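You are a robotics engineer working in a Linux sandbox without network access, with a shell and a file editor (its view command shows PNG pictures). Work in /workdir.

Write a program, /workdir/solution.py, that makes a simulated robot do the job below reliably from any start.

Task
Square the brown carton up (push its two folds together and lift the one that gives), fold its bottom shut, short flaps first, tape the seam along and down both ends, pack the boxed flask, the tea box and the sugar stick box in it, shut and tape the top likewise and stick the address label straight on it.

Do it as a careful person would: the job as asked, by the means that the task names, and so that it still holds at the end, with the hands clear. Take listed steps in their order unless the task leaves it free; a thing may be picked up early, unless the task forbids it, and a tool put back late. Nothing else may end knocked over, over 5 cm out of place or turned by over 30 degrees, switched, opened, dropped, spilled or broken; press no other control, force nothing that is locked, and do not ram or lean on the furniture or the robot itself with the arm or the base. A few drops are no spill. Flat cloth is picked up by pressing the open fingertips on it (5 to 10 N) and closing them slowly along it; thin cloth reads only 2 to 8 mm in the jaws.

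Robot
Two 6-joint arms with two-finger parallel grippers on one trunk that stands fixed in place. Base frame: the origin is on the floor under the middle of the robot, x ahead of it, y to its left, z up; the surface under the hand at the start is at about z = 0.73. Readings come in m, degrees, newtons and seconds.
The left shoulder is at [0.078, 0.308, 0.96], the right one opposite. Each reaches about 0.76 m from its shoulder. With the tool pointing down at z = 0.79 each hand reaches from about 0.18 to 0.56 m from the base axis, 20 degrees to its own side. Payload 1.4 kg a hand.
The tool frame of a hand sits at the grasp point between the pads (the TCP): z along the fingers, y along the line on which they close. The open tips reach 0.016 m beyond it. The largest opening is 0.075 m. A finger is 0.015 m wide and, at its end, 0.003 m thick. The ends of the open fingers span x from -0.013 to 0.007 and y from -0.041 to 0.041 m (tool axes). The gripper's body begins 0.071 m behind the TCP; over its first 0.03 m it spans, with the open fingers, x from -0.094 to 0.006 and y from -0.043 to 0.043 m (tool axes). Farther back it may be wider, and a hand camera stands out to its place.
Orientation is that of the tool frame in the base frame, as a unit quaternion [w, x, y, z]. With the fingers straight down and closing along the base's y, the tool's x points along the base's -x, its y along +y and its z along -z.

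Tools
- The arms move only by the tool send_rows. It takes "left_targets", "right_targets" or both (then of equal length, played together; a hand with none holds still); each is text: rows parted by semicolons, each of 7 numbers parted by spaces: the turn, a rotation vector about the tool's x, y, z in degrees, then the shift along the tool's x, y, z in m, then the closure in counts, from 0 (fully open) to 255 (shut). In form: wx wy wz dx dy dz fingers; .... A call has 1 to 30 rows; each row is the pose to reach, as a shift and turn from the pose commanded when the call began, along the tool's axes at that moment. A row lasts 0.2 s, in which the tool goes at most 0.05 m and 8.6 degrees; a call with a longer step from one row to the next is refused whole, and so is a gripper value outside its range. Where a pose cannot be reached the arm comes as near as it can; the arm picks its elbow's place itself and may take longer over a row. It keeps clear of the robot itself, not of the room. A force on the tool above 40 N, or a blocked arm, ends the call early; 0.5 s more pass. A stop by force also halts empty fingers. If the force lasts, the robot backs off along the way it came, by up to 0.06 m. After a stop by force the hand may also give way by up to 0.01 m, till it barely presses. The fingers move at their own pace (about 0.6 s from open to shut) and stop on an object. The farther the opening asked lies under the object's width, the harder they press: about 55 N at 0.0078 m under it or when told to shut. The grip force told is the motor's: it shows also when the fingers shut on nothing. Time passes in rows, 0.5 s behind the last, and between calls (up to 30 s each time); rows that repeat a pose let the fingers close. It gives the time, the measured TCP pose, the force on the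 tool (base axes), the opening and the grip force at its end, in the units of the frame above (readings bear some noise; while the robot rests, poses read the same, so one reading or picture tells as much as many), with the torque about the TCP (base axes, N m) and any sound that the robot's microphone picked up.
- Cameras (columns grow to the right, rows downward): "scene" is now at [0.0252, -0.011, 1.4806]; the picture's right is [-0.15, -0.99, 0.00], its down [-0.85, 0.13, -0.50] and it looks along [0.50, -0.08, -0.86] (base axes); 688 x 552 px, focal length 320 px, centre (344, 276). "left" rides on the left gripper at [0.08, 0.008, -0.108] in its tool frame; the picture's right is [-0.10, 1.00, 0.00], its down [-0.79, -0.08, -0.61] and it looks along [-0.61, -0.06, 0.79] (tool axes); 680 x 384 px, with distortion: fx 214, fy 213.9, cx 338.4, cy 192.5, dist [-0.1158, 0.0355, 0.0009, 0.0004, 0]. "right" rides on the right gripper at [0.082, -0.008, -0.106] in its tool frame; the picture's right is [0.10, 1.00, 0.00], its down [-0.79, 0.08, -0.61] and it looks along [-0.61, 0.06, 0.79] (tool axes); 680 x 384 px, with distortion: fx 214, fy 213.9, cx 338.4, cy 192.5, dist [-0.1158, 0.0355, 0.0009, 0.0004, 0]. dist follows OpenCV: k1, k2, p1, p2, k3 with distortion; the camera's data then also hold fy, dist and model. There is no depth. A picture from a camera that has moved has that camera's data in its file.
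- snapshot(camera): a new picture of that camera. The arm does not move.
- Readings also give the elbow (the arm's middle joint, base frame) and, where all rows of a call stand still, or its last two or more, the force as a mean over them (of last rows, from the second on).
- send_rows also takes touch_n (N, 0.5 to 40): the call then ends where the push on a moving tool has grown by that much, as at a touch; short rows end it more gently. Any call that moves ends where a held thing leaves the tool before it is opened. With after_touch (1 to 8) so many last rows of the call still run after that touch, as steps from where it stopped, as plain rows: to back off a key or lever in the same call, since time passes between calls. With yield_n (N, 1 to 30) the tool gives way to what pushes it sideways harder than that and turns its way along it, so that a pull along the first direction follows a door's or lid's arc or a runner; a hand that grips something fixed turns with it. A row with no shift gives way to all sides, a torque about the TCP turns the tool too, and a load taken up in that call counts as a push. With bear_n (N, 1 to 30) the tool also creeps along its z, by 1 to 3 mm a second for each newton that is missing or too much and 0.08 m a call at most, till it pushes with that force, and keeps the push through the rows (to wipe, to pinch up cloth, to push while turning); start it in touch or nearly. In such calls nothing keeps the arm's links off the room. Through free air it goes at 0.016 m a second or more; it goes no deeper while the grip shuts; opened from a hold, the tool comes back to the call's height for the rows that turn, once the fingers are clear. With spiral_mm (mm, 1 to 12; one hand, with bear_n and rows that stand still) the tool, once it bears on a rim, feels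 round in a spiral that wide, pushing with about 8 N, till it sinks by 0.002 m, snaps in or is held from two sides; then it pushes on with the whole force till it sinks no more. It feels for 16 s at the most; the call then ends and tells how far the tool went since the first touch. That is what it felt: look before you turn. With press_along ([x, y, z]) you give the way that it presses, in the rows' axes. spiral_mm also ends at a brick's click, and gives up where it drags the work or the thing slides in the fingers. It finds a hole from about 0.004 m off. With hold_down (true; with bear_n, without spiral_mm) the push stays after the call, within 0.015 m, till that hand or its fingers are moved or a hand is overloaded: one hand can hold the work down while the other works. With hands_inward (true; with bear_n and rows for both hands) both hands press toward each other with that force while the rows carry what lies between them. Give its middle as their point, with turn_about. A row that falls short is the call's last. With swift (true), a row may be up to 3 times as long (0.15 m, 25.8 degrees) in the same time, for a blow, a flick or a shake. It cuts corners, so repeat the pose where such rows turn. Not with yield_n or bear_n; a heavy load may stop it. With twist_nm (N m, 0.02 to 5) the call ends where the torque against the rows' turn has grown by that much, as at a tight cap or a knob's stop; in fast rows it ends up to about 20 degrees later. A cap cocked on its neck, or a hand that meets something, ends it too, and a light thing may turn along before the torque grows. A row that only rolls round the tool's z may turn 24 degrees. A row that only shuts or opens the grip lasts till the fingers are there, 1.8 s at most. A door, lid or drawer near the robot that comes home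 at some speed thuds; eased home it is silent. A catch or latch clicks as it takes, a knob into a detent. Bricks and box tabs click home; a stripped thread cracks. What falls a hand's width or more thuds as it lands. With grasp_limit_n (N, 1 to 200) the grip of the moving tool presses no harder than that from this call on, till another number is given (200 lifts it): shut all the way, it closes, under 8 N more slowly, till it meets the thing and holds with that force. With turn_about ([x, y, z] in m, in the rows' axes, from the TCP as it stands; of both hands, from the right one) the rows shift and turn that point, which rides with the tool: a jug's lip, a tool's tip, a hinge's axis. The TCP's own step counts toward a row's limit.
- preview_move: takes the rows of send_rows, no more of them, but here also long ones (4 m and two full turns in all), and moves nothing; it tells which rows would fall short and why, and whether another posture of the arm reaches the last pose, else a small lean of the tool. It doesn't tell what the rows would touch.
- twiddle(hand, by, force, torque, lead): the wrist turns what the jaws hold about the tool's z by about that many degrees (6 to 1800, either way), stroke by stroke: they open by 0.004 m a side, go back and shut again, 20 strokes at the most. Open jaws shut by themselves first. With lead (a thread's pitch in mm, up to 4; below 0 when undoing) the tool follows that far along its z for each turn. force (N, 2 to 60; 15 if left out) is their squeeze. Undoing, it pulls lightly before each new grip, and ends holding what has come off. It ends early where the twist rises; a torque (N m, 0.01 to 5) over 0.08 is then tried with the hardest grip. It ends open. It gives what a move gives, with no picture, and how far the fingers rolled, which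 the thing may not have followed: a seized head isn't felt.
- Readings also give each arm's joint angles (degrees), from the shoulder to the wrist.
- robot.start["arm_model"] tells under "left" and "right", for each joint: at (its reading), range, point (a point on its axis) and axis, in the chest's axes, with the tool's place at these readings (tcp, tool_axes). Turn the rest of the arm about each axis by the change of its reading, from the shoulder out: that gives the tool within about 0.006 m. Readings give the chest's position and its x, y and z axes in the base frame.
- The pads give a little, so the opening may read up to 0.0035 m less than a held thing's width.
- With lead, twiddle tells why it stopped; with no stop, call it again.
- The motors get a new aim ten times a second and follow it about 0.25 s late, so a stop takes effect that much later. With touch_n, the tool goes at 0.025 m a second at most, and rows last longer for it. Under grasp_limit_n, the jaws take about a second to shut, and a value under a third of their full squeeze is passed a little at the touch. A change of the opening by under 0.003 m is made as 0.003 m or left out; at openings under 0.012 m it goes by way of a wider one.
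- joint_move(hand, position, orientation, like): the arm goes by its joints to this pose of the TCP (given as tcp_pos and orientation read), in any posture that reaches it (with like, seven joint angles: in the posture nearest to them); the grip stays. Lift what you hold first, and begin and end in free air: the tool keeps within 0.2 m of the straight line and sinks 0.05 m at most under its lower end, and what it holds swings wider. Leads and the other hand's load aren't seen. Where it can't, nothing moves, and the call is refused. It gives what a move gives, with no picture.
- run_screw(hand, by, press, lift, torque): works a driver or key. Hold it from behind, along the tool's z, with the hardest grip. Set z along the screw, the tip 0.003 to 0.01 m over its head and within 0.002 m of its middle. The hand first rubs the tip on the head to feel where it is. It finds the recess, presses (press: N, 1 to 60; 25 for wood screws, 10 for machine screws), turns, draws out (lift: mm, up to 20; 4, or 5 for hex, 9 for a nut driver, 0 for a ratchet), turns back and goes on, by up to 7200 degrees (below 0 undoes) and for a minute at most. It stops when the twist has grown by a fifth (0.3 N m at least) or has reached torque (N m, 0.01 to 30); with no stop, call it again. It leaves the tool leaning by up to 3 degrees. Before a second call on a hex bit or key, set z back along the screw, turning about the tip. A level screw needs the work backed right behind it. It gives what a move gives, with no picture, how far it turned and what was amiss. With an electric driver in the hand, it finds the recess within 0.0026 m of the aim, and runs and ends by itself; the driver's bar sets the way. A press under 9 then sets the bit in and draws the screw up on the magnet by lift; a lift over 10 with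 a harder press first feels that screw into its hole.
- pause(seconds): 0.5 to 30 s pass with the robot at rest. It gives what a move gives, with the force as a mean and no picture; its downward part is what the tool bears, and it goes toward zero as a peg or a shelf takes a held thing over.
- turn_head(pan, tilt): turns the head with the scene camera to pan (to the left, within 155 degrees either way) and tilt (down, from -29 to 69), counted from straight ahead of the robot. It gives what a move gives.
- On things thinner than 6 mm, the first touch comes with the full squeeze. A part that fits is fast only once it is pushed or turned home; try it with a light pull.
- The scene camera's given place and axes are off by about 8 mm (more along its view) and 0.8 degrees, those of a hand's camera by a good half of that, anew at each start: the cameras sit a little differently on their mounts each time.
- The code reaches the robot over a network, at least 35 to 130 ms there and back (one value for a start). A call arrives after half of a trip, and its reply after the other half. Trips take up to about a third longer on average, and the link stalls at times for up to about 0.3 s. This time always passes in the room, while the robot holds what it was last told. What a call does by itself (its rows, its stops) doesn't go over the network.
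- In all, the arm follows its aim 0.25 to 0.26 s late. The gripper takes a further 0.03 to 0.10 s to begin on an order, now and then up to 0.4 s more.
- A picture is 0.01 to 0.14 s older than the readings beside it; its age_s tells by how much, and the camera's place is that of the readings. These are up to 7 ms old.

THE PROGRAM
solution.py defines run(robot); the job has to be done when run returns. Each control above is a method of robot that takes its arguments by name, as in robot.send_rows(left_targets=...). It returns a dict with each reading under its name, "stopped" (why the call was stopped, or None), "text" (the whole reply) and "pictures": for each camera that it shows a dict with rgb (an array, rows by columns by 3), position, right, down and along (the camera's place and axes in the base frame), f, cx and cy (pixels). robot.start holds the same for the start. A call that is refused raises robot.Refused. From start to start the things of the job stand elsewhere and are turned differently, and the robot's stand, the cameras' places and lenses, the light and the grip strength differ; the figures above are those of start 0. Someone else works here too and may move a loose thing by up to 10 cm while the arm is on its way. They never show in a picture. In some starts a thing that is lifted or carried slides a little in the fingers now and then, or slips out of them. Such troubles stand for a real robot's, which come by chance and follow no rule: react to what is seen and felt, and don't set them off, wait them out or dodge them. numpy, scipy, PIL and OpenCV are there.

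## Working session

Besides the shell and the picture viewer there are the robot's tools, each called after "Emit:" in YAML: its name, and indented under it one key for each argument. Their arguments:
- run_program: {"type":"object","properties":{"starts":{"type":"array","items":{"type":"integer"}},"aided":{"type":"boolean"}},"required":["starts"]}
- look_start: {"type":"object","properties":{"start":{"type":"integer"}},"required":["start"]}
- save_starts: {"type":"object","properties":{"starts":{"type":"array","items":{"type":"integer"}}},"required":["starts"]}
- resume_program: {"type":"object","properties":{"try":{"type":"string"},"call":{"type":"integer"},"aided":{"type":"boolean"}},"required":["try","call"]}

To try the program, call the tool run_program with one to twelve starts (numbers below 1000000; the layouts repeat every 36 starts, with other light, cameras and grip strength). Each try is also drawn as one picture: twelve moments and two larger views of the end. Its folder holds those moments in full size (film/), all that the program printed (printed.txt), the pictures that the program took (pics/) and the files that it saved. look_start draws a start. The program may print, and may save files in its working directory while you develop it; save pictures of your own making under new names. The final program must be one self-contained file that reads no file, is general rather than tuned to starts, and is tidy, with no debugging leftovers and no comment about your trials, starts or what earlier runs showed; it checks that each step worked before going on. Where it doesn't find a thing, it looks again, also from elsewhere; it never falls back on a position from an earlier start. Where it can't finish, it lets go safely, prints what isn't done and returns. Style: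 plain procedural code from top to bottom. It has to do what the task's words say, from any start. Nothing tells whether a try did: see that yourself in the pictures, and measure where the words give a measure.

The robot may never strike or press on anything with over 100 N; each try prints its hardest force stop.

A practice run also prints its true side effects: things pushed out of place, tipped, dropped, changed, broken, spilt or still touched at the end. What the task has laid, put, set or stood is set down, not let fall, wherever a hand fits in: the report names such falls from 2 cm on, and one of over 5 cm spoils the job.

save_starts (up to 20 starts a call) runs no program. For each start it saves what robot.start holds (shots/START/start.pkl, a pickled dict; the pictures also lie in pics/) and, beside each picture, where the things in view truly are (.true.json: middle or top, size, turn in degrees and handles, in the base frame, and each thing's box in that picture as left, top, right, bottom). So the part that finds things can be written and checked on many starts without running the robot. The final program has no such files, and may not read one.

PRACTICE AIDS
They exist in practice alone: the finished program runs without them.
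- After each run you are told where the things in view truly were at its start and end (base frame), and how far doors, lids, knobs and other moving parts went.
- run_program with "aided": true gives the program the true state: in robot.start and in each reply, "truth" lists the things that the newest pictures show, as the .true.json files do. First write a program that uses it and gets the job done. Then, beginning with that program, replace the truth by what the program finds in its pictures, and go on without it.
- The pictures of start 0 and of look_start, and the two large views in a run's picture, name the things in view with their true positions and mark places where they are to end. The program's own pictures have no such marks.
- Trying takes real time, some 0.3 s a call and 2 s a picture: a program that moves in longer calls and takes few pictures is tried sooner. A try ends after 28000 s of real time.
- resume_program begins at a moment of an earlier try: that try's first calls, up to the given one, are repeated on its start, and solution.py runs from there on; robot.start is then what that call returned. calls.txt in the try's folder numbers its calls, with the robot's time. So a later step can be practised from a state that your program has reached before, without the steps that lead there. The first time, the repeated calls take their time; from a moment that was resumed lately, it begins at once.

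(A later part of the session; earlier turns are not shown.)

```bash
cd /workdir; cat src/2_vision.py
```

```text
# ---------------------------------------------------------------- pictures

# Colours are logarithms of red/green and blue/green, counted from the table's.
NEUTRAL = (0.18, -0.13)
BROWN = (0.38, -0.43)
PLATE = block((0.039, 0, 0.87), (0.238, 0.856, 0))
FINGERS = [np.array(part) / 1000 for part in (
    [[5.6, -38.3, 16], [4.2, -41.2, 16], [-6.1, -37.5, 13.6], [-39.5, -37.5, -32.6], [7, -43.9, -12.8]],
    [[-39.5, -37.5, -32.6], [7, -43.9, -12.8], [7, -64.1, -61.7]],
    [[5, 37.7, 16], [4.8, 40.1, 16], [-7.4, 37.5, 14.9], [-39.7, 37.5, -36], [7, 43.9, -13.2]],
    [[-39.7, 37.5, -36], [7, 43.9, -13.2], [7, 59.4, -50.5], [7, 59.5, -70]])]


def project(view, points):
    d = (points - view["position"]) @ view["axes"]
    return view["middle"] + view["f"] * d[..., :2] / np.maximum(d[..., 2:], 0.02)


def on_level(view, pixels, z):
    rays = np.c_[(pixels - view["middle"]) / view["f"], np.ones(len(pixels))] @ view["axes"].T
    return view["position"] + rays * (z - view["position"][2]) / rays[:, 2:]


def corrected(view, error):
    """The view of a camera that is shifted and turned on its mount."""
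    return dict(view, position=view["position"] + view["axes"] @ error[:3], axes=view["axes"] @ Rotation.from_rotvec(error[3:]).as_matrix())


def carried(view, old, new):
    """The view of a camera that rides along from one pose of the tool to another."""
    R = new[1] @ old[1].T
    return dict(view, position=new[0] + R @ (view["position"] - old[0]), axes=R @ view["axes"])


def develop(picture, camera):
    """A picture without distortion and its colours, where the robot's readings place it."""
    rgb = np.asarray(picture["rgb"])
    if picture.get("dist") is not None:
        lens = np.array([[picture["f"], 0, picture["cx"]], [0, picture["fy"], picture["cy"]], [0, 0, 1]])
        rgb = cv2.undistort(rgb, lens, np.array(picture["dist"], float))
    light = np.log(cv2.GaussianBlur(rgb.astype(np.float32), (0, 0), 0.7) + 1)
    colour = np.dstack([light[..., 0] - light[..., 1], light[..., 2] - light[..., 1], light[..., 1]])
    if camera not in STATE["table colour"]:
        bright = colour[colour[..., 2] > np.percentile(colour[..., 2], 30)]
        blueness = bright[:, 1] - bright[:, 0]
        STATE["table colour"][camera] = np.median(bright[blueness > np.percentile(blueness, 95) - 0.08], axis=0)
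    return {"rgb": rgb, "colour": colour - STATE["table colour"][camera], "f": picture["f"], "position": np.array(picture["position"]),
            "axes": np.column_stack([picture[k] for k in ("right", "down", "along")]),
            "middle": np.array([picture["cx"], picture["cy"]]) - 0.5, "print": 7 if camera == "scene" else 31}


def look(camera="scene"):
    """A new picture, from where the camera truly is, with the parts marked that the arms hide."""
    picture = STATE["robot"].snapshot(camera=camera)["pictures"][camera]
    view = corrected(develop(picture, camera), STATE["mount"][camera])
    if camera in HANDS:
        view = carried(view, read_pose(camera), pose(camera))
    arms = np.zeros(view["rgb"].shape[:2], np.uint8)
    for hand in HANDS:
        middles, radii = present_body(hand)
        middles, radii = np.vstack([middles, np.linspace(root(hand), middles[0], 6)]), np.r_[radii, np.full(6, 0.06)]
        for pixel, depth, radius in zip(project(view, middles), (middles - view["position"]) @ view["axes"][:, 2], radii):
            if depth > 0.05:
                cv2.circle(arms, (int(pixel[0]), int(pixel[1])), int(view["f"] * (radius + 0.02) / depth), 1, -1)
    grey = (distance(view, NEUTRAL) < 0.13) | (view["colour"][..., 2] < -1.6)
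    solid = cv2.morphologyEx((grey * arms).astype(np.uint8), cv2.MORPH_OPEN, np.ones((4, 4)))
    return dict(view, hidden=cv2.dilate(solid, np.ones((5, 5))) > 0)


def distance(view, colour):
    return np.hypot(view["colour"][..., 0] - colour[0], view["colour"][..., 1] - colour[1])


def tinted(view, colour):
    """Evidence for a colour: +1 on it, -1 on the table and on grey, NaN on other colours and behind the arms."""
    length = np.hypot(*colour)
    along = view["colour"][..., :2] @ colour / length
    aside = view["colour"][..., :2] @ (colour[1], -colour[0]) / length
    other = (np.abs(aside) > 0.16 + 0.1 * length) & (distance(view, NEUTRAL) > 0.13)
    evidence = np.where(distance(view, NEUTRAL) < 0.06, -1, np.clip(2 * along / length - 1, -1, 1))
    return np.where(other | view["hidden"], np.nan, evidence).astype(np.float32)


def without_print(evidence, width):
    """Evidence for a convex thing with the print and the glare on it left out; these may cut it by this width."""
    patches = cv2.morphologyEx(cv2.morphologyEx((evidence > 0).astype(np.uint8), cv2.MORPH_OPEN, np.ones((3, 3))), cv2.MORPH_CLOSE, np.ones((width, width)))
    for contour in cv2.findContours(patches, cv2.RETR_EXTERNAL, cv2.CHAIN_APPROX_SIMPLE)[0]:
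        hull = cv2.convexHull(contour)
        if cv2.contourArea(hull) < 1.7 * cv2.contourArea(contour):
            cv2.fillConvexPoly(patches, hull, 1)
    return np.where((cv2.erode(patches, np.ones((5, 5))) > 0) & ~(evidence > 0.5), 0.5, evidence)


def in_front(view, points):
    return ((points - view["position"]) @ view["axes"][:, 2]).min() > 0.03


def outline(view, parts):
    mask = np.zeros(view["rgb"].shape[:2], np.uint8)
    for part in parts:
        if in_front(view, part):
            cv2.fillConvexPoly(mask, cv2.convexHull(np.round(16 * project(view, part)).astype(np.int32)), 1, shift=4)
    return mask


def edge_points(view, parts, evidence, reach):
    """Where the evidence steps down near the outline of the parts: the two corners of each edge, the place between
    them, the outward direction and the pixel."""
    uv, first, spots = project(view, np.concatenate(parts)), 0, [np.zeros((0, 3))]
    for part in parts:
        hull = first + cv2.convexHull(uv[first:first + len(part)].astype(np.float32), returnPoints=False)[:, 0]
        first += len(part)
        for i, j in zip(hull, np.roll(hull, -1)) if in_front(view, part) else ():
            count = min(int(np.linalg.norm(uv[j] - uv[i]) / 2.5), 60)
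            spots.append(np.c_[np.full(count, i), np.full(count, j), (np.arange(count) + 0.5) / max(count, 1)])
    i, j, part = np.concatenate(spots).T
    i, j, part = i.astype(int), j.astype(int), part[:, None]
    along = (uv[j] - uv[i]) / np.linalg.norm(uv[j] - uv[i], axis=1)[:, None]
    out = along[:, ::-1] * [1, -1]
    at = uv[i] + part * (uv[j] - uv[i])
    outer = map_coordinates(outline(view, parts), (at + 1.8 * out).T[::-1], order=0, cval=1) == 0
    i, j, part, along, out, at = (a[outer] for a in (i, j, part, along, out, at))
    offsets = np.arange(-reach - 2, reach + 2.1, 0.25)
    across = at[:, None] + offsets[:, None] * out[:, None]
    line = np.mean([map_coordinates(evidence, (across + k * along[:, None]).T[::-1], order=1, cval=np.nan).T for k in (-1, 0, 1)], axis=0)
    step = np.nan_to_num(sum(line[:, 8 - k:len(offsets) - 8 - k] - line[:, 8 + k:len(offsets) - 8 + k] for k in (2, 4, 6, 8)) / 8)
    best = (step * (1 - 0.3 * (offsets[8:-8] / reach) ** 2)).argmax(1)
    keep = (step.max(1) > 0.3) & (best > 0) & (best < step.shape[1] - 1)
    return [a[keep] for a in (i, j, part, out, at + offsets[8 + best][:, None] * out)]


def fit(scenes, guess, spread, reaches=(10, 6, 3, 2)):
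    """Moves a model till its outline lies on the steps of the evidence. scenes(x) gives, for each picture, the view,
    the model's convex parts and the evidence. Returns x and how many points of the outline agree with it."""
    x, spread = np.array(guess, float), np.array(spread, float)
    for reach in reaches:
        found = [edge_points(*scene, reach) for scene in scenes(x)]

        def misfit(x):
            gaps = []
            for (view, parts, _), (i, j, part, out, at) in zip(scenes(x), found):
                uv = project(view, np.concatenate(parts))
                gaps.append(((uv[i] + part * (uv[j] - uv[i]) - at) * out).sum(1))
            return np.concatenate(gaps)

        gaps, step = misfit(x), np.zeros(len(x))
        slopes = np.column_stack([(misfit(x + 0.01 * change) - gaps) / 0.01 for change in np.diag(spread)])
        for scale in (1, 0.5, 0.25, 0.25, 0.25):
            weights = 1 / (1 + ((gaps + slopes @ step) / (scale * reach)) ** 2) / max(reach, 3) ** 2
            step = -np.linalg.solve(slopes.T * weights @ slopes + np.eye(len(x)), slopes.T * weights @ gaps + (x - guess) / spread)
        x = x + step * spread
    return x, int((np.abs(gaps + slopes @ step) < 1).sum())


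def climb(view, model, evidence, guess, spread):
    """Shifts a model till it covers as much of the evidence as it can. Returns what it covers and its parameters."""
    evidence, reluctance = np.nan_to_num(evidence), 3 + 0.001 * outline(view, model(guess)).sum()

    def cover(x):
        mask = outline(view, model(x))
        left, top, width, height = cv2.boundingRect(mask)
        window = np.s_[top:top + height, left:left + width]
        return (evidence[window] * mask[window]).sum() - reluctance * (((x - guess) / spread) ** 2).sum()

    x = np.array(guess, float)
    best = cover(x)
    for scale in (1, 0.5, 0.25, 0.12):
        for _ in range(8):
            before = best
            for change in np.vstack([np.diag(spread), -np.diag(spread)]) * scale:
                score = cover(x + change)
                if score > best:
                    best, x = score, x + change
            if best == before:
                break
    return best, x


def locate(view, model, evidence, guesses, spread):
    """The parameters of a model that suit a picture best, and how well they do: 1 for a whole and sharp match."""
    spread = np.array(spread, float)
    x = max((climb(view, model, evidence, np.array(guess, float), spread) for guess in guesses), key=lambda found: found[0])[1]
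    x = fit(lambda x: [(view, model(x), evidence)], x, spread)[0]
    mask = outline(view, model(x))
    width = int(np.sqrt(mask.sum()) / 8) * 2 + 5
    band = np.ones((width, width))
    inside, around = evidence[mask > cv2.erode(mask, band)], evidence[cv2.dilate(mask, band) > mask]
    if min(np.isfinite(inside).sum() - 0.3 * len(inside), np.isfinite(around).sum() - 0.3 * len(around)) <= 0:
        return x, 0.0
    return x, (np.nanmean(inside) - np.nanmean(around)) / 2


def blobs(view, evidence, z, count=2):
    """Where the largest patches of evidence lie over the table, taken to be at the height z."""
    mask = cv2.morphologyEx((np.nan_to_num(evidence) > 0).astype(np.uint8), cv2.MORPH_CLOSE, np.ones((5, 5)))
    _, _, stats, middles = cv2.connectedComponentsWithStats(cv2.morphologyEx(mask, cv2.MORPH_OPEN, np.ones((3, 3))))
    spots = on_level(view, middles[1:], z)[np.argsort(-stats[1:, cv2.CC_STAT_AREA]), :2]
    near, left = STATE["edges"]
    return spots[(spots[:, 0] > near - 0.05) & (spots[:, 0] < 1.05) & (spots[:, 1] < left + 0.05) & (spots[:, 1] > -0.9)][:count]


# ---------------------------------------------------------------- the things

BOXES = {"flask": ((0.17, 0.054, 0.054), (-0.13, 0.07)), "tea": ((0.115, 0.052, 0.042), (-0.27, -0.46)), "sugar": ((0.11, 0.045, 0.035), (0.63, 0.07))}
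ROLL = np.array([[0.033 + 0.055 * cos(a), 0.0075 + 0.055 * sin(a), w] for a in range(0, 360, 20) for w in (-0.024, 0.024)])
GUN = [ROLL, block((-0.09, -0.018, 0), (0.126, 0.022, 0.03))]
LABEL = block((-0.026, 0, 0.075), (0.114, 0.076, 0))
LEAFLET = np.array([[-0.0965, -0.21, 0], [-0.0965, 0.21, 0], [0.06, -0.21, 0.265], [0.06, 0.21, 0.265]])
FLAT = [np.array([[u + du, v, np.interp(v, (0.035, 0.203), (0.0135, 0.0055))] for du in (0, 0.091) for v in strip])
        for u in (-0.1365, -0.0455, 0.0455) for strip in ((0.203, 0.12), (0.12, 0.035), (0.035, -0.045), (-0.045, -0.125), (-0.125, -0.203))]


def shape(name, view):
    """A thing's parts in its own frame, the evidence for it in a picture, its size and the yaws at which to look for it."""
    light = np.where(view["hidden"], np.nan, view["colour"][..., 2])
    if name in BOXES:
        size, colour = BOXES[name]
        size = THINGS[name][2] if name in THINGS else size
        return [block((0, 0, size[2] / 2), size)], without_print(tinted(view, colour), view["print"]), size, range(0, 180, 45)
    if name == "gun":
        warm = np.maximum(view["colour"][..., :2] @ (1.0, -1.0) - 0.3, 2 * view["colour"][..., 0] - 1.2)
        warm = np.where(np.isnan(light) | (distance(view, BROWN) < 0.12), np.nan, np.clip(3 * warm - 1.5, -1, 1))
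        return [part + 0.029 * Z for part in GUN], warm, (0.307, 0.125, 0.058), range(0, 360, 45)
    if name == "feeder":
        grey = (distance(view, (0.08, -0.04)) < 0.2) & (view["colour"][..., 0] > -0.06)
        dark = np.where(grey & ~view["hidden"], np.clip(-2.5 * light - 1.2, -1, 1), -1)
        between = cv2.morphologyEx(cv2.morphologyEx((dark > 0).astype(np.uint8), cv2.MORPH_OPEN, np.ones((2, 2))), cv2.MORPH_CLOSE, np.ones((35, 35)))
        dark = np.where(distance(view, NEUTRAL) < 0.12, np.where(between, 1, np.nan), dark)
        return [block((0, 0, 0.0375), (0.118, 0.12, 0.075)), LABEL], dark, (0.118, 0.12, 0.075), (-20, 20)
    if name == "leaflet":
        white = np.where(distance(view, NEUTRAL) < 0.1, np.clip(8 * light - 2.4, -1, 1), -1)
        return [LEAFLET], without_print(np.where(np.isnan(light), np.nan, white), 31), (0.193, 0.42, 0.265), (-15, 15)
    return FLAT, tinted(view, BROWN), (0.273, 0.413, 0.014), (-20, 20)


def find(name, view):
    """Looks for a thing near where it was, then anywhere on the table, and notes its place. Returns how well it is seen, or 0."""
    parts, evidence, size, yaws = shape(name, view)
    spread = (0.02, 0.02, 12)
    x, match = None, 0
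    if name in THINGS:
        centre, yaw, _ = THINGS[name]
        x, match = locate(view, lambda x: posed(parts, *x), evidence, [(*centre[:2], yaw)], spread)
    if match < 0.6:
        guesses = [(*spot, yaw) for spot in blobs(view, evidence, TABLE + size[2] / 2) for yaw in yaws]
        if guesses:
            x, match = max((x, match), locate(view, lambda x: posed(parts, *x), evidence, guesses, spread), key=lambda found: found[1])
    if match < 0.5:
        return 0
    THINGS[name] = (on_table(*x[:2]), wrap(x[2]), size)
    return match


def find_edges(view):
    """The x of the table's near edge and the y of its left edge."""
    blue = ((distance(view, (0, 0)) < 0.07) & (view["colour"][..., 2] > -0.45)).astype(np.uint8)
    _, labels, stats, _ = cv2.connectedComponentsWithStats(cv2.morphologyEx(blue, cv2.MORPH_OPEN, np.ones((3, 3))))
    spots = on_level(view, np.argwhere(labels == 1 + stats[1:, cv2.CC_STAT_AREA].argmax())[:, ::-1], TABLE)
    STATE["edges"] = np.percentile(spots[:, 0], 0.5), np.percentile(spots[:, 1], 99.7)


def survey(*needed):
    """Notes anew where the needed things are; where one isn't seen, looks again with the hands aside and the head turned."""
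    for pan in (None, -10, 15, -35):
        if pan is not None:
            rest(*[hand for hand in HANDS if not ARMS[hand]["held"] and not ARMS[hand]["way"][3].any()])
            STATE["robot"].turn_head(pan=pan, tilt=62)
        view = look()
        needed = [name for name in needed if not find(name, view)]
        if pan is not None:
            STATE["robot"].turn_head(pan=-10, tilt=62)
        if not needed:
            return
    raise Trouble("can't find the " + " and the ".join(needed))


def glance():
    """Notes things that have clearly been moved. The arms may hide too much of them to tell more."""
    view = look()
    for name, before in list(THINGS.items()):
        if name in (*BOXES, "gun") and find(name, view) and np.linalg.norm(THINGS[name][0] - before[0]) < 0.025:
            THINGS[name] = before


# ---------------------------------------------------------------- the carton

# A standing carton's yaw points to its far long wall; a lying one's along its flaps, from the near ones to the far ones.
RIM = {"bottom up": 0.187, "upright": 0.105}
LYING = {"lying": (0.273, 0.247, 0.177), "on end": (0.193, 0.177, 0.247)}
FLAP = 0.085
OPEN, SHUT = (0, 0, 0, 0), (90, 90, 90, 90)


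def carton_parts(form, shear, folds):
    """The walls and the upper flaps (left, near, right, far), which are folded inward by these angles."""
    if form in LYING:
        walls = block((0, 0, LYING[form][2] / 2), LYING[form])
        return [walls + np.outer(walls[:, 2], sin(shear) * Y + (cos(shear) - 1) * Z)]
    rim = np.array([[x, y + x * sin(shear), RIM[form]] for x, y in ((0.0885, 0.1235), (-0.0885, 0.1235), (-0.0885, -0.1235), (0.0885, -0.1235))])
    parts = [np.vstack([rim, rim * [1, 1, 0]])]
    for a, b, fold in zip(rim, np.roll(rim, -1, axis=0), folds):
        edge = FLAP * (cos(fold) * Z + sin(fold) * np.cross(Z, b - a) / np.linalg.norm(b - a))
        parts.append(np.array([a, b, a + edge, b + edge]))
    return parts


def carton_at(form, place, folds=OPEN):
    size = LYING[form] if form in LYING else (0.177, 0.247, RIM[form] + 0.004 + FLAP * cos(min(*folds, 90)))
    return on_table(*place[0][:2]), place[1], size


def note_carton(form, place, folds=OPEN):
    THINGS["carton"] = carton_at(form, place, folds)
    STATE.update(form=form, folds=np.array(folds, float))


def on_rim(form, place):
    return on_table(*place[0][:2]) + RIM.get(form, 0) * Z, place[1]


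def drawings(view):
    """Where the leaflet's drawings have the carton's colour."""
    leaflet = outline(view, posed([LEAFLET], *THINGS["leaflet"][0][:2], THINGS["leaflet"][1]))
    return cv2.dilate(leaflet * (tinted(view, BROWN) > 0), np.ones((5, 5))) > 0


def match_carton(view, form, folds, wide):
    """How well the carton is seen in this form, near where it was or anywhere, and its place, shear and folds."""
    evidence, shears = np.where(STATE["drawings"], np.nan, tinted(view, BROWN)), (0, -35, -65) if form == "lying" else (0,)
    guesses = [(*THINGS["carton"][0][:2], THINGS["carton"][1], 0, *folds)] if "carton" in THINGS else []
    if wide:
        guesses += [(*(spot - 0.085 * sin(shear) * heading(yaw + 90)[:2]), yaw, shear, *folds) for shear in shears for yaw in range(-60, 91, 30)
                    for spot in blobs(view, evidence, TABLE + 0.1, 1)]
    if not guesses:
        return 0, form, None
    spread = (0.02, 0.02, 12, 2 if "bottom taped" in DONE else 15 if form == "lying" else 5, 4, 4, 4, 4)
    x, match = locate(view, lambda x: posed(carton_parts(form, x[3], x[4:]), *x[:3]), evidence, guesses, spread)
    x[2] = wrap(x[2], 180) if form in LYING else wrap(x[2] - 30, 180) + 30
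    return match, form, x


def accept_carton(match, form, x):
    check(match > 0.65, "the carton isn't seen")
    note_carton(form, (x[:2], x[2]), x[4:])
    STATE["shear"] = x[3]
    return on_rim(form, THINGS["carton"])


def find_carton(folds=None):
    """Looks for the carton, whose flaps should stand at `folds`, where it should be and then anywhere.
    Returns the middle of its rim (of its footprint while it lies) and its yaw."""
    folds = STATE["folds"] if folds is None else folds
    found = match_carton(look(), STATE["form"], folds, False)
    if found[0] < 0.72:
        found = match_carton(look(), STATE["form"], folds, True)
    return accept_carton(*found)


def confirm_carton():
    """Makes sure that the carton is still where it was when the hands set out."""
    name, folds = "flat" if "flat" in THINGS else "carton", STATE["folds"]
    before = THINGS[name]
    seen = find(name, look()) if name == "flat" else find_carton()
    check(seen and apart(before, THINGS[name]) < 0.02, "the carton was moved")
    THINGS[name], STATE["folds"] = before, folds


def sprung_back():
    """The angles at which the upper flaps stand when they are let go."""
    return np.array(SHUT) if STATE["sealed"] else np.maximum(0.58 * (STATE["bent"] - 12.6), 0)


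def plausible(view, match, form, x):
    """A match of the outline counts less if the top has the wrong shade: a face is bright, an open carton is dark inside."""
    if x is None:
        return 0
    corners = np.vstack(posed(carton_parts(form, x[3], x[4:]), *x[:3]))
    top = outline(view, [corners[corners[:, 2] > corners[:, 2].max() - 0.03]])
    bright = (view["colour"][..., 2][top > 0] > -0.22).sum() > top.sum() / 2
    return match - 0.2 * (bright != (form in LYING or x[4:].min() > 45))


def recognise_carton():
    """Finds out how the carton stands after it was tipped, or after something went wrong."""
    forms = {"bottom up": sprung_back()} if STATE["bent"].any() else {"lying": OPEN, "bottom up": OPEN}
    if "bottom taped" in DONE:
        forms = {"upright": sprung_back()} if DONE & set(BOXES) else {"bottom up": SHUT, "on end": OPEN, "upright": OPEN}
    view = look()
    found = max((match_carton(view, form, folds, True) for form, folds in forms.items()), key=lambda found: plausible(view, *found))
    if STATE["form"] in ("flat", "lying") and (found[1] == "lying" and found[2][3] < -80 or found[0] < 0.65) and find("flat", view):
        THINGS.pop("carton", None)
        STATE["form"] = "flat"
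    else:
        accept_carton(*found)
        THINGS.pop("flat", None)


# ---------------------------------------------------------------- calibration

LOOKS = {"left": [((0.30, 0.12, 0.90), (-25, 85, 0)), ((0.42, 0.10, 0.88), (-40, 60, 0)), ((0.40, 0.20, 0.90), (20, 75, 0)),
                  ((0.42, 0.05, 0.90), (-75, 35, 50)), ((0.42, 0.05, 0.90), (-60, 30, -60))],
         "right": [((0.30, -0.30, 0.90), (20, 85, 0)), ((0.42, -0.25, 0.88), (5, 55, 0)), ((0.40, -0.45, 0.90), (30, 70, 0)),
                   ((0.43, -0.28, 0.88), (55, 46, 0)), ((0.42, -0.22, 0.90), (20, 30, -90))]}


def calibrate_scene():
    """Finds how the scene camera sits on its mount from the outline of the robot's own base plate."""
    STATE["robot"].turn_head(pan=-10, tilt=62)
    view = look()
    dark = -2 * np.exp(2 * view["colour"][..., 2])
    error, agree = fit(lambda x: [(corrected(view, x), [PLATE], dark)], np.zeros(6), (0.01, 0.01, 0.02, 0.02, 0.02, 0.02), (14, 7, 4, 2, 2))
    check(agree > 60, "the base plate isn't seen")
    STATE["mount"]["scene"] = STATE["mount"]["scene"] + error
    find_edges(corrected(view, error))


def take_looks(hand):
    """Pictures of the things from several postures, each with the pose at which it was taken."""
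    looks = []
    for p, angles in LOOKS[hand]:
        travel(hand, way(p, tool(*angles), WIDE))
        looks.append((look(hand), joints(hand), pose(hand)))
    rest(hand)
    return looks


def calibrate_arm(hand, looks, home):
    """Finds the hand camera's place from the fingers in its pictures, then the offsets of the joints from the things in them.
    The readings' position is about true in the posture `home`."""
    view, _, (p, R) = looks[0]
    light = np.log(cv2.GaussianBlur(np.max([v["rgb"].mean(2) for v, _, _ in looks], axis=0), (0, 0), 0.7) + 1)
    dark = 1 - (np.clip(light - np.median(light[300:330, 300:380]), 0.15, 0.75) - 0.15) / 0.3
    fingers = [p + (part * [1, SIDE[hand], 1]) @ R.T for part in FINGERS]
    mount = fit(lambda x: [(corrected(view, np.r_[x, 0, 0, 0]), fingers, dark)], np.zeros(3), np.full(3, 0.005), (24, 16, 10, 5, 3, 2))[0]
    marks = []
    for view, q, at in looks:
        for name in (*BOXES, "flat"):
            parts, evidence = shape(name, view)[:2]
            marks.append((posed(parts, *THINGS[name][0][:2], THINGS[name][1]), evidence))

    def shift(x):
        return forward(hand, home)[0][4] - forward(hand, home + x[:6])[0][4] + x[6:9]

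    def scenes(x):
        views = []
        for view, q, at in looks:
            points, axes = forward(hand, q + x[:6])
            views += [carried(corrected(view, np.r_[mount, x[9:]]), at, (points[4] + shift(x), axes))] * 4
        return [(view, *mark) for view, mark in zip(views, marks)]

    x, agree = fit(scenes, np.zeros(12), (0.7, 0.7, 0.7, 2.5, 2.5, 2.5) + (0.002,) * 3 + (0.005,) * 3, (24, 16, 10, 6, 3, 2))
    check(agree > 300, "the %s hand's pictures don't match the scene" % hand)
    STATE["mount"][hand] = np.r_[mount, x[9:]]
    ARMS[hand].update(offset=x[:6], shift=shift(x))
    ARMS[hand]["way"] = way(*pose(hand), WIDE)


def get_bearings():
    rest(*HANDS)
    STATE["table colour"].clear()
    calibrate_scene()
    THINGS.clear()
    names = (*BOXES, "flat", "gun", "feeder", "leaflet")
    survey(*names)
    STATE["drawings"] = drawings(look())
    STATE.setdefault("gun place", THINGS["gun"])
    for hand in HANDS:
        if not ARMS[hand]["offset"].any():
            before, looks = dict(THINGS), take_looks(hand)
            survey(*names)
            check(all(apart(before[name], THINGS[name]) < 0.015 for name in (*BOXES, "flat")), "something was moved")
            calibrate_arm(hand, looks, ARMS[hand]["home"])
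    DONE.add("bearings")
```

```bash
cd /workdir; cat src/4_erect.py src/8_plan.py src/9_run.py
```

```text
# ---------------------------------------------------------------- squaring and turning the carton

# The flat carton gives only to a push right at the level of its creases. Each hand gets an edge of a fingertip to that
# level by standing its other finger on the table.
SPAN = 0.41
LEFT_EDGE = np.array([0, -0.003, 0.016])
RIGHT_EDGE = np.array([0, 0.0128, 0.016])


def at_left_fold(flat, out=0.0, rise=0.0, push=0.0, down=0.0):
    centre, yaw = flat[:2]
    v, R = heading(yaw + 90), tool(yaw - 68, 50, -90)
    edge = centre + (SPAN / 2 + out) * v + (0.0037 + rise) * Z
    return way(edge - R @ LEFT_EDGE, R, 0, -push * v - down * Z, edge)


def at_right_fold(flat, span, tilt, push=0.0, down=0.0, rise=0.0):
    """The finger's edge `span` from the left fold, on a line tilted up from the table, pushing toward that fold."""
    centre, yaw = flat[:2]
    v, R = heading(yaw + 90), tool(yaw + 68, 67, 90)
    edge = centre + (SPAN / 2 - span * cos(tilt)) * v + (0.01 + span * sin(tilt) + rise) * Z
    return way(edge - R @ RIGHT_EDGE, R, 0.019, push * (cos(tilt) * v - sin(tilt) * Z) - down * Z, edge)


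def opened_to(flat, angle):
    """The side of the right hand's shut fingers leads the lifted fold to where the walls stand at this angle."""
    centre, yaw = flat[:2]
    v, lean = heading(yaw + 90), np.interp(angle, (60, 105, 125), (5, 33, 40))
    across, up = 0.237 + 0.167 * cos(angle), 0.167 * sin(angle)
    slope = np.interp(angle, (90, 120), (np.degrees(np.arctan2(up, across)), 85))
    R = turn(Z, yaw) @ turn(X, -lean) @ turn(Y, -np.interp(lean, (20, 40), (8, 22))) @ tool(0, 90)
    point = centre + (SPAN / 2 - across) * v + (0.008 + up) * Z
    return way(point - R @ [0, 0.007, 0.006], R, 0, 3 * (cos(slope) * v - sin(slope) * Z), point)


def tube_of(flat):
    return flat[0] + 0.1 * heading(flat[1] + 90), flat[1]


def squaring_ease(flat, things):
    flat = (flat[0] + 0.018 * heading(flat[1] + 90), flat[1])
    return min(ease("left", [at_left_fold(flat, 0, 0, 6, 5), at_left_fold(flat, 0.07, 0.06), at_left_fold(flat, 0.14, 0.18)], things),
               ease("right", [at_right_fold(flat, SPAN + 0.035, 0), at_right_fold(flat, SPAN, 20, 18), opened_to(flat, 105), opened_to(flat, 145)], things))


def pop_open(flat):
    """Pushes the two folds together and lifts the right one till the walls part.
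    Returns where the carton then lies, and how far out the left hand stands."""
    yaw, v = flat[1], heading(flat[1] + 90)
    flat, clear_of = (flat[0] + 0.018 * v, yaw), SPAN + 0.035
    travel("left", at_left_fold(flat, 0, 0.06))
    travel("right", at_right_fold(flat, clear_of, 0, rise=0.06))
    confirm_carton()
    follow({"left": [at_left_fold(flat, 0, 0.015)], "right": [at_right_fold(flat, clear_of, 0, rise=0.015)]}, speed=0.1, grasp_limit_n=200)
    trim(*HANDS)
    follow({"left": [at_left_fold(flat), at_left_fold(flat, down=5)],
            "right": [at_right_fold(flat, clear_of, 0), at_right_fold(flat, clear_of, 0, down=2.5)]}, speed=0.04)
    rise = lag("right")[2]
    move("right", at_right_fold(flat, SPAN, 0, 1, 0.5, rise), at_right_fold(flat, SPAN, 0, 8, 1, rise), speed=0.04)
    fold = point_of("right", RIGHT_EDGE) + SPAN * v
    out = (point_of("left", LEFT_EDGE) - fold) @ v
    check(-0.015 < out < 0.025, "the fingers aren't at the folds")
    flat = (flat[0] + ((fold - flat[0]) @ v - SPAN / 2) * v, yaw)
    follow({"left": [at_left_fold(flat, out, 0, 3, 5)] * 4, "right": [at_right_fold(flat, SPAN, tilt, 9, -0.5) for tilt in (2, 8, 14, 20)]}, speed=0.1)
    for push in range(11, 28, 2):
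        follow({"left": [at_left_fold(flat, out, 0, 0.4 * push, 4)] * 6, "right": [at_right_fold(flat, SPAN, 20, push, -0.5)] * 6}, speed=0.08)
        if np.linalg.norm(point_of("right", RIGHT_EDGE) - fold) < SPAN - 0.02:
            return flat, out
    follow({"left": [at_left_fold(flat, out, 0, 2, 4)] * 3, "right": [at_right_fold(flat, SPAN, tilt, 7) for tilt in (20, 10, 0)]}, speed=0.1)
    raise Trouble("the folds don't give")


def over_fold(flat, out, first):
    """Leads the lifted fold on from the angle `first` to well past square, so that it springs back to about square."""
    angles = np.linspace(first, 102, 6)
    follow({"left": [at_left_fold(flat, out, 0, 2, 3)] * 6, "right": [opened_to(flat, angle) for angle in angles]}, speed=0.06)
    move("left", at_left_fold(flat, out + 0.003), at_left_fold(flat, 0.07, 0.06), at_left_fold(flat, 0.14, 0.18))
    THINGS.pop("flat", None)
    note_carton("lying", (flat[0] + 0.085 * heading(flat[1] + 90), flat[1]))
    move("right", *[opened_to(flat, angle) for angle in (*range(115, 146, 10), 145, *range(140, 80, -10))], speed=0.06)
    p, R = pose("right")
    move("right", way(p - 0.05 * heading(flat[1] + 90) + 0.05 * Z, R), speed=0.08)
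    rest(*HANDS)
    recognise_carton()


def square_carton():
    if STATE["form"] == "lying":
        (centre, yaw), angle = find_carton(), max(80 + STATE["shear"], 5)
        flat = (centre - 0.0815 * heading(yaw + 90), yaw)
        travel("left", at_left_fold(flat, 0.008, 0.04))
        travel("right", opened_to((flat[0] - 0.03 * heading(yaw + 90) + 0.03 * Z, yaw), angle))
        move("left", at_left_fold(flat, 0.008), at_left_fold(flat, 0.008, down=3), speed=0.05)
        move("right", opened_to((flat[0] - 0.03 * heading(yaw + 90), yaw), angle), speed=0.06)
        over_fold(flat, 0.003, angle)
        return
    prepare("flat")
    for _ in range(3):
        if apart(THINGS["flat"], PLAN["square"]) > 0.014:
            drag(THINGS["flat"], PLAN["square"], 0.012, 5)
            THINGS["flat"] = (*PLAN["square"], THINGS["flat"][2])
            rest("right")
            survey("flat")
    over_fold(*pop_open(THINGS["flat"]), 60)


def standing_up(form, start, goal, swing, k, pitch, flap, part, rise=0.0, back=0.0, width=0.0):
    """The right hand on the upper near flap of a lying carton, which is tipped by `k` about its far lower edge while that
    edge slides `part` of the way. The hand is pitched by `pitch` and swung by `swing`, the flap raised by `flap`."""
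    depth, _, high = LYING[form]
    high -= 0.004
    foot, yaw = blend((on_table(*start[0][:2]) + depth / 2 * heading(start[1]), start[1]), (goal[0] - high / 2 * heading(goal[1]), goal[1]), part)
    hinge = (depth - FLAP) * (sin(k) * Z - cos(k) * X) + high * (cos(k) * Z + sin(k) * X)
    p = foot + rise * Z + turn(Z, yaw) @ (hinge + 0.07 * (sin(flap) * Z - cos(flap) * X) + back * (sin(pitch) * Z - cos(pitch) * X))
    return way(p, turn(Z, yaw) @ turn(Y, pitch) @ tool(swing, 0, -90), width, 0.5 * Z * (k > 0))


def standing_ease(form, start, goal, things, first=0):
    """How well the right hand can stand the carton up, and its best swing for that."""
    stages = ((0, 34, 0, 0, 0, 0.045, 0.05), (0, 34, 0, 0), (42, 42, 42, 0.4), (64, 64, 64, 1, 0.008), (78, 66, 66, 1), (90, 54, 88, 1, 0.02, 0.035, WIDE))[first:]
    return max((ease("right", [standing_up(form, start, goal, swing, *stage) for stage in stages], things) - abs(swing - 20) / 300, swing)
               for swing in (0, 10, 20, 35))


def stand_up(goal):
    """Pinches the upper near flap and stands the carton on its far end. `goal` has the yaw of the way it tips."""
    form, start = STATE["form"], find_carton()
    swing = standing_ease(form, start, goal, obstacles("carton"))[1]

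    def at(*stage):
        return standing_up(form, start, goal, swing, *stage)

    travel("right", at(0, 34, 0, 0, 0, 0.045, 0.05))
    confirm_carton()
    move("right", at(0, 34, 0, 0, 0, 0, 0.05), *[at(0, 34, 5, 0, 0, 0, 0.014)] * 3, at(22, 34, 27, 0, 0, 0, 0.014), speed=0.1, grasp_limit_n=15)
    move("right", at(22, 34, 30, 0))
    check(opening("right") > 0.0015, "the flap isn't in the jaws")
    move("right", at(34, 34, 34, 0.1, 0.004), at(42, 42, 42, 0.4, 0.012), at(55, 55, 55, 0.8, 0.012), at(64, 64, 64, 1, 0.008), speed=0.12, spin=30)
    move("right", at(66, 66, 66, 1, -0.002), at(78, 66, 66, 1, -0.002), speed=0.06, spin=25)
    note_carton(*(("bottom up", goal) if form == "lying" else ("upright", (goal[0], goal[1] + 90))))
    move("right", *[at(78, 66, 72, 1, 0, 0, 0.02)] * 2, at(84, 64, 84, 1, 0, 0, 0.03), at(90, 62, 92, 1, 0, 0, 0.04),
         at(90, 62, 86, 1, 0, 0, WIDE), at(90, 54, 88, 1, 0.02, 0.035, WIDE), speed=0.06)
    rest("right")
    recognise_carton()


def stand_bottom_up():
    prepare()
    stand_up(PLAN["shut bottom up"])


def tumbling(hand, start, goal, k, out=0.0, rise=0.0, push=0.0):
    """A hand's outer finger on a long wall at the near end of the bottom-up carton, which is tipped by `k` toward its far end."""
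    side = SIDE[hand]
    near, yaw = blend((on_table(*start[0][:2]) + 0.1 * heading(start[1] + 90), start[1] - 90), (goal[0] + 0.04 * heading(goal[1]), goal[1]), min(k / 70, 1))
    outward = side * heading(yaw + 90)
    R = turn(Z, yaw) @ turn(Y, np.interp(k, (0, 90), (22, 84) if side > 0 else (44, 76)) - 90) @ turn(X, -side * 42) @ tool(0, 90)
    tip = near + (0.2235 * sin(k) + 0.128 * cos(k) + rise) * Z + (0.0885 + out) * outward
    return way(tip - R @ [-0.003, side * WIDE / 2, 0.016], R, WIDE, -push * outward + 0.4 * Z * (k > 0), tip)


def tumbling_ease(start, goal, things, count=5):
    stages = ((0, 0.045, 0.03), (0, 0, 0, 5), (45, 0, 0, 5), (90, 0, 0.04, 5), (90, 0.05, 0.03))[:count]
    return min(ease(hand, [tumbling(hand, start, goal, *stage) for stage in stages], things) for hand in HANDS)


def lay_on_end():
    """Lifts the near end of the bottom-up carton between both hands till it hangs, and sets it down on its far end."""
    prepare()
    start, goal = find_carton(), PLAN["on end"]

    def at(*stage):
        return lambda hand: tumbling(hand, start, goal, *stage)

    for hand in HANDS:
        travel(hand, at(0, 0.045, 0.03)(hand))
    confirm_carton()
    both(at(0, 0.03), at(0, 0.015), speed=0.12, grasp_limit_n=200)
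    trim(*HANDS)
    both(at(0, 0, 0, 5), speed=0.06)
    both(*[at(k, 0, rise, 5) for k, rise in ((10, 0.005), (25, 0.005), (45, 0.005), (60, 0.012), (90, 0.04))], speed=0.08, spin=30)
    both(at(90, 0, -0.008, 5), speed=0.06)
    untrim(*HANDS)
    both(at(90), at(90, 0.02), at(90, 0.05, 0.03), speed=0.1)
    note_carton("on end", goal)
    rest(*HANDS)
    recognise_carton()


def stand_upright():
    prepare()
    stand_up((PLAN["pack"][0], PLAN["pack"][1] - 90))


# ---------------------------------------------------------------- where the work is done

def clear(thing, things, overhang):
    """How well a footprint keeps off the things and on the table, on the scale of `ease`."""
    corners = posed([block(0, thing[2])], *thing[0][:2], thing[1])[0]
    near, left = STATE["edges"]
    return min(corners[:, 0].min() - near + overhang, left - corners[:, 1].max() + overhang, *[gap(thing, other) for other in things]) / 0.02


def choose(stage, x, y, yaw, turns, *ratings, span=0.12):
    """Plans a stage at the place near a nominal one whose worst rating is best. A place chosen before is preferred."""
    steps = np.arange(-span, span + 0.001, 0.02)
    options = [(np.hypot(dx, dy) / 0.4 + abs(more) / 100, (on_table(x + dx, y + dy), yaw + more)) for dx in steps for dy in steps for more in turns]
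    if stage in PLAN:
        options.append((np.hypot(*(PLAN[stage][0][:2] - (x, y))) / 0.4 - 0.3, PLAN[stage]))
    score = -np.inf
    for cost, place in sorted(options, key=lambda option: option[0]):
        value = 0.8
        for rating in ratings:
            if value - cost > score:
                value = min(value, rating(place))
        if value - cost > score:
            PLAN[stage], score = place, value - cost
            STATE.setdefault("scores", {})[stage] = value
    return PLAN[stage]


def squaring_zone(flat):
    return flat[0] + 0.055 * heading(flat[1] + 90), flat[1], (0.273, SPAN + 0.11, 0.18)


def make_plan():
    """Chooses the places, given the things that stay where they are. Returns the footprints that the boxes have to keep off."""
    fixed, zones = obstacles(*BOXES, "flat", "carton", "gun"), []
    choose("gun", 0.42, -0.5, 65, (0, -10, 10, -20), lambda place: clear((*place, (0.2, 0.1, 0.06)), fixed, 0.015),
           lambda place: grasp_ease("right", FOR_TAPING, place, fixed), lambda place: gun_grasp(STATE["gun place"], place, fixed)[0])
    near = fixed + [(*PLAN["gun"], (0.307, 0.125, 0.058))]

    def stands(place, overhang=0.07):
        return clear(carton_at("upright", place), fixed, overhang)

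    for form in ("upright",) if "bottom taped" in DONE else ("upright", "bottom up"):
        shut = choose("shut " + form, 0.455, -0.15, 5, (0, -7, 7), stands, lambda place: folding_ease(on_rim(form, place), near))
        tape = choose("tape " + form, 0.46, -0.13, 60, (0, -5, 7, 14), stands, lambda place: stands(blend(shut, place, 0.5)),
                      lambda place: taping_ease(on_rim(form, place), fixed),
                      lambda place: 1 if form == "upright" else tumbling_ease(place, (place[0], 0), near, 2))
        if form == "bottom up":
            zones += [carton_at(form, blend(shut, tape, part)) for part in (0, 0.5, 1)]
    pack = choose("pack", 0.44, -0.08, 50, (0, -15, 15), lambda place: stands(place, 0.09), lambda place: packing_ease(place, fixed),
                  lambda place: pinching_ease(on_rim("upright", place), near),
                  lambda place: standing_ease("on end", place, (place[0], place[1] - 90), near, 3)[0])
    zones.append(carton_at("upright", THINGS["carton"] if STATE["form"] == "upright" else pack))
    if STATE["form"] not in ("on end", "upright"):
        start = THINGS["carton"] if "bottom taped" in DONE else PLAN["tape bottom up"]
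        zones.append(carton_at("on end", choose("on end", 0.43, -0.11, 0, (0, -10, -20), lambda place: clear(carton_at("on end", place), fixed, 0.07),
                                                lambda place: tumbling_ease(start, place, near),
                                                lambda place: standing_ease("on end", place, (pack[0], pack[1] - 90), near)[0])))
    if "flat" in THINGS:
        flat, around = THINGS["flat"], obstacles(*BOXES, "flat")
        centre, yaw = choose("square", *flat[0][:2], flat[1], [0] + [yaw - flat[1] for yaw in (-15, -5, 5, 15, 25)],
                             lambda place: clear(squaring_zone(place), around, 0.08), lambda place: squaring_ease(place, around),
                             lambda place: standing_ease("lying", tube_of(place), PLAN["shut bottom up"], around)[0], span=0.16)
        zones += [flat, squaring_zone((centre, yaw)), (centre + (SPAN / 2 + 0.07) * heading(yaw + 90), yaw, (0.2, 0.14, 0.1))]
    if "top taped" in DONE:
        centre, yaw, _ = THINGS["carton"]
        choose("label", *centre[:2], yaw, (0,), stands, lambda place: labelling_ease(place, fixed), span=0.16)
    return zones


def parked(name, things, zones):
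    """How well a box keeps out of the way and lies ready for packing."""
    others = [thing for other, thing in things.items() if other not in (name, "flat", "carton")]
    room_left = min(clear(things[name], zones + others, 0.025), 1)
    return room_left if room_left < 0 else min(room_left, packing_yaw(name, {**dict(enumerate(others)), name: things[name], "carton": zones_carton(zones)})[0])


def zones_carton(zones):
    return carton_at("upright", THINGS["carton"] if STATE["form"] == "upright" else PLAN["pack"])


def shifting_grasp(name, goal, things):
    """The best hand, grasp and pair of yaws to take a box from where it lies to a goal."""
    others = [thing for other, thing in things.items() if other != name]
    options = []
    for hand in HANDS:
        for pitch, ahead in ((70, 0), (85, 0), (55, 0), (45, -0.03)):
            grasp = box_grasp(name, pitch, ahead)
            ends = [max((grasp_ease(hand, grasp, (place[0], yaw), others), yaw) for yaw in (wrap(place[1]), wrap(place[1] + 180)))
                    for place in (things[name], goal)]
            options.append((min(ends[0][0], ends[1][0]), hand, grasp, ends[0][1], ends[1][1]))
            if options[-1][0] > 0.6:
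                return options[-1]
    return max(options, key=lambda option: option[0])


def parking_moves(zones):
    """A few moves after which all boxes that lie on the table are well parked."""
    names = [name for name in BOXES if name in THINGS]
    near, left = STATE["edges"]
    chance, best, score = np.random.default_rng(0), [], min([parked(name, THINGS, zones) for name in names] + [1])
    for _ in range(60):
        if score > 0.25 - 0.15 * len(best):
            break
        things, moves, worst = dict(THINGS), [], 1
        for name in chance.permutation(names):
            if parked(name, things, zones) < 0.3 or chance.random() < 0.2:
                spots = [(on_table(*chance.uniform((near + 0.04, 0.05), (0.6, min(left - 0.03, 0.42)))), chance.uniform(-100, 20), things[name][2]) for _ in range(80)]
                goal = max(spots, key=lambda spot: parked(name, {**things, name: spot}, zones) - apart(spot, things[name]))
                rating, *shift = shifting_grasp(name, goal, things)
                things[name], worst = goal, min(worst, rating + 0.3)
                moves.append((goal, *shift))
        value = min(worst, *[parked(name, things, zones) for name in names]) - 0.15 * len(moves)
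        if value > score:
            best, score = moves, value
    STATE.setdefault("scores", {})["park"] = score
    return best


def prepare(*needed):
    """Looks at the table, plans the places and moves boxes that are in the way."""
    if "carton" in THINGS:
        find_carton()
    survey(*needed, *[name for name in BOXES if name not in DONE])
    for name in BOXES:
        if name in THINGS and STATE["form"] == "upright" and gap((THINGS[name][0], 0, (0, 0)), THINGS["carton"]) < 0:
            del THINGS[name]
            DONE.add(name)
    moves = parking_moves(make_plan())
    for goal, hand, grasp, yaw, goal_yaw in moves:
        rest(*[other for other in HANDS if other != hand])
        pick_up(hand, grasp, yaw)
        put_down(hand, (goal[0], goal_yaw))
    if moves:
        rest(*HANDS)
        survey(*[name for name in needed if name not in DONE])


# ---------------------------------------------------------------- the job

STEPS = [("find the things", get_bearings, lambda: "bearings" in DONE),
         ("square the carton", square_carton, lambda: STATE["form"] != "flat" and (STATE["form"] != "lying" or STATE["shear"] > -22)),
         ("stand it bottom up", stand_bottom_up, lambda: STATE["form"] not in ("flat", "lying")),
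         ("shut and tape the bottom", lambda: shut_and_tape("bottom"), lambda: "bottom taped" in DONE),
         ("lay it on its end", lay_on_end, lambda: STATE["form"] in ("on end", "upright")),
         ("stand it upright", stand_upright, lambda: STATE["form"] == "upright"),
         ("pack the flask", lambda: pack("flask"), lambda: "flask" in DONE),
         ("pack the tea", lambda: pack("tea"), lambda: "tea" in DONE),
         ("pack the sugar", lambda: pack("sugar"), lambda: "sugar" in DONE),
         ("shut and tape the top", lambda: shut_and_tape("top"), lambda: "top taped" in DONE),
         ("put the gun back", return_gun, lambda: "gun back" in DONE),
         ("stick the label on", stick_label, lambda: "label" in DONE)]
ATTEMPTS = 6


def begin(robot):
    for record in (STATE, THINGS, PLAN, DONE):
        record.clear()
    STATE.update({"robot": robot, "last": robot.start, "table colour": {}, "mount": {camera: np.zeros(6) for camera in ("scene", *HANDS)},
                  "form": "flat", "folds": OPEN, "bent": np.zeros(4), "sealed": False, "strips": 0})
    THINGS.update(unseen=(on_table(0.6, -0.2), 0, (0.8, 1.4, 0.08)), leaflet=(on_table(0.7, -0.2), 0, (0.2, 0.8, 0.27)))
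    for hand in HANDS:
        ARMS[hand] = {"offset": np.zeros(6), "shift": np.zeros(3), "trim": np.zeros(6), "held": [], "aim": read_pose(hand), "adrift": False}
        ARMS[hand].update(way=way(*read_pose(hand), WIDE), home=joints(hand))


def stand_back():
    """Frees both hands and takes them aside."""
    for action in (let_go, rest, let_go, rest):
        for hand in HANDS:
            try:
                if not at_rest(hand):
                    action(hand)
            except (Trouble, STATE["robot"].Refused) as trouble:
                print("Drawing the %s hand back: %s." % (hand, trouble))


def run(robot):
    begin(robot)
    attempts, upset = {name: 0 for name, _, _ in STEPS}, False
    while True:
        to_do = [(name, step) for name, step, done in STEPS if not done()]
        if not to_do:
            print("The carton is packed, taped and labelled.")
            return
        name, step = to_do[0]
        if attempts[name] == ATTEMPTS:
            print("Not done: %s." % ", ".join(name for name, _ in to_do))
            return
        try:
            if upset and "bearings" in DONE:
                recognise_carton()
            else:
                step()
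                attempts[name] += 1
            upset = False
        except (Trouble, robot.Refused) as trouble:
            print("Trying to %s: %s." % (name, trouble))
            attempts[name] += 1
            upset = True
            stand_back()
```

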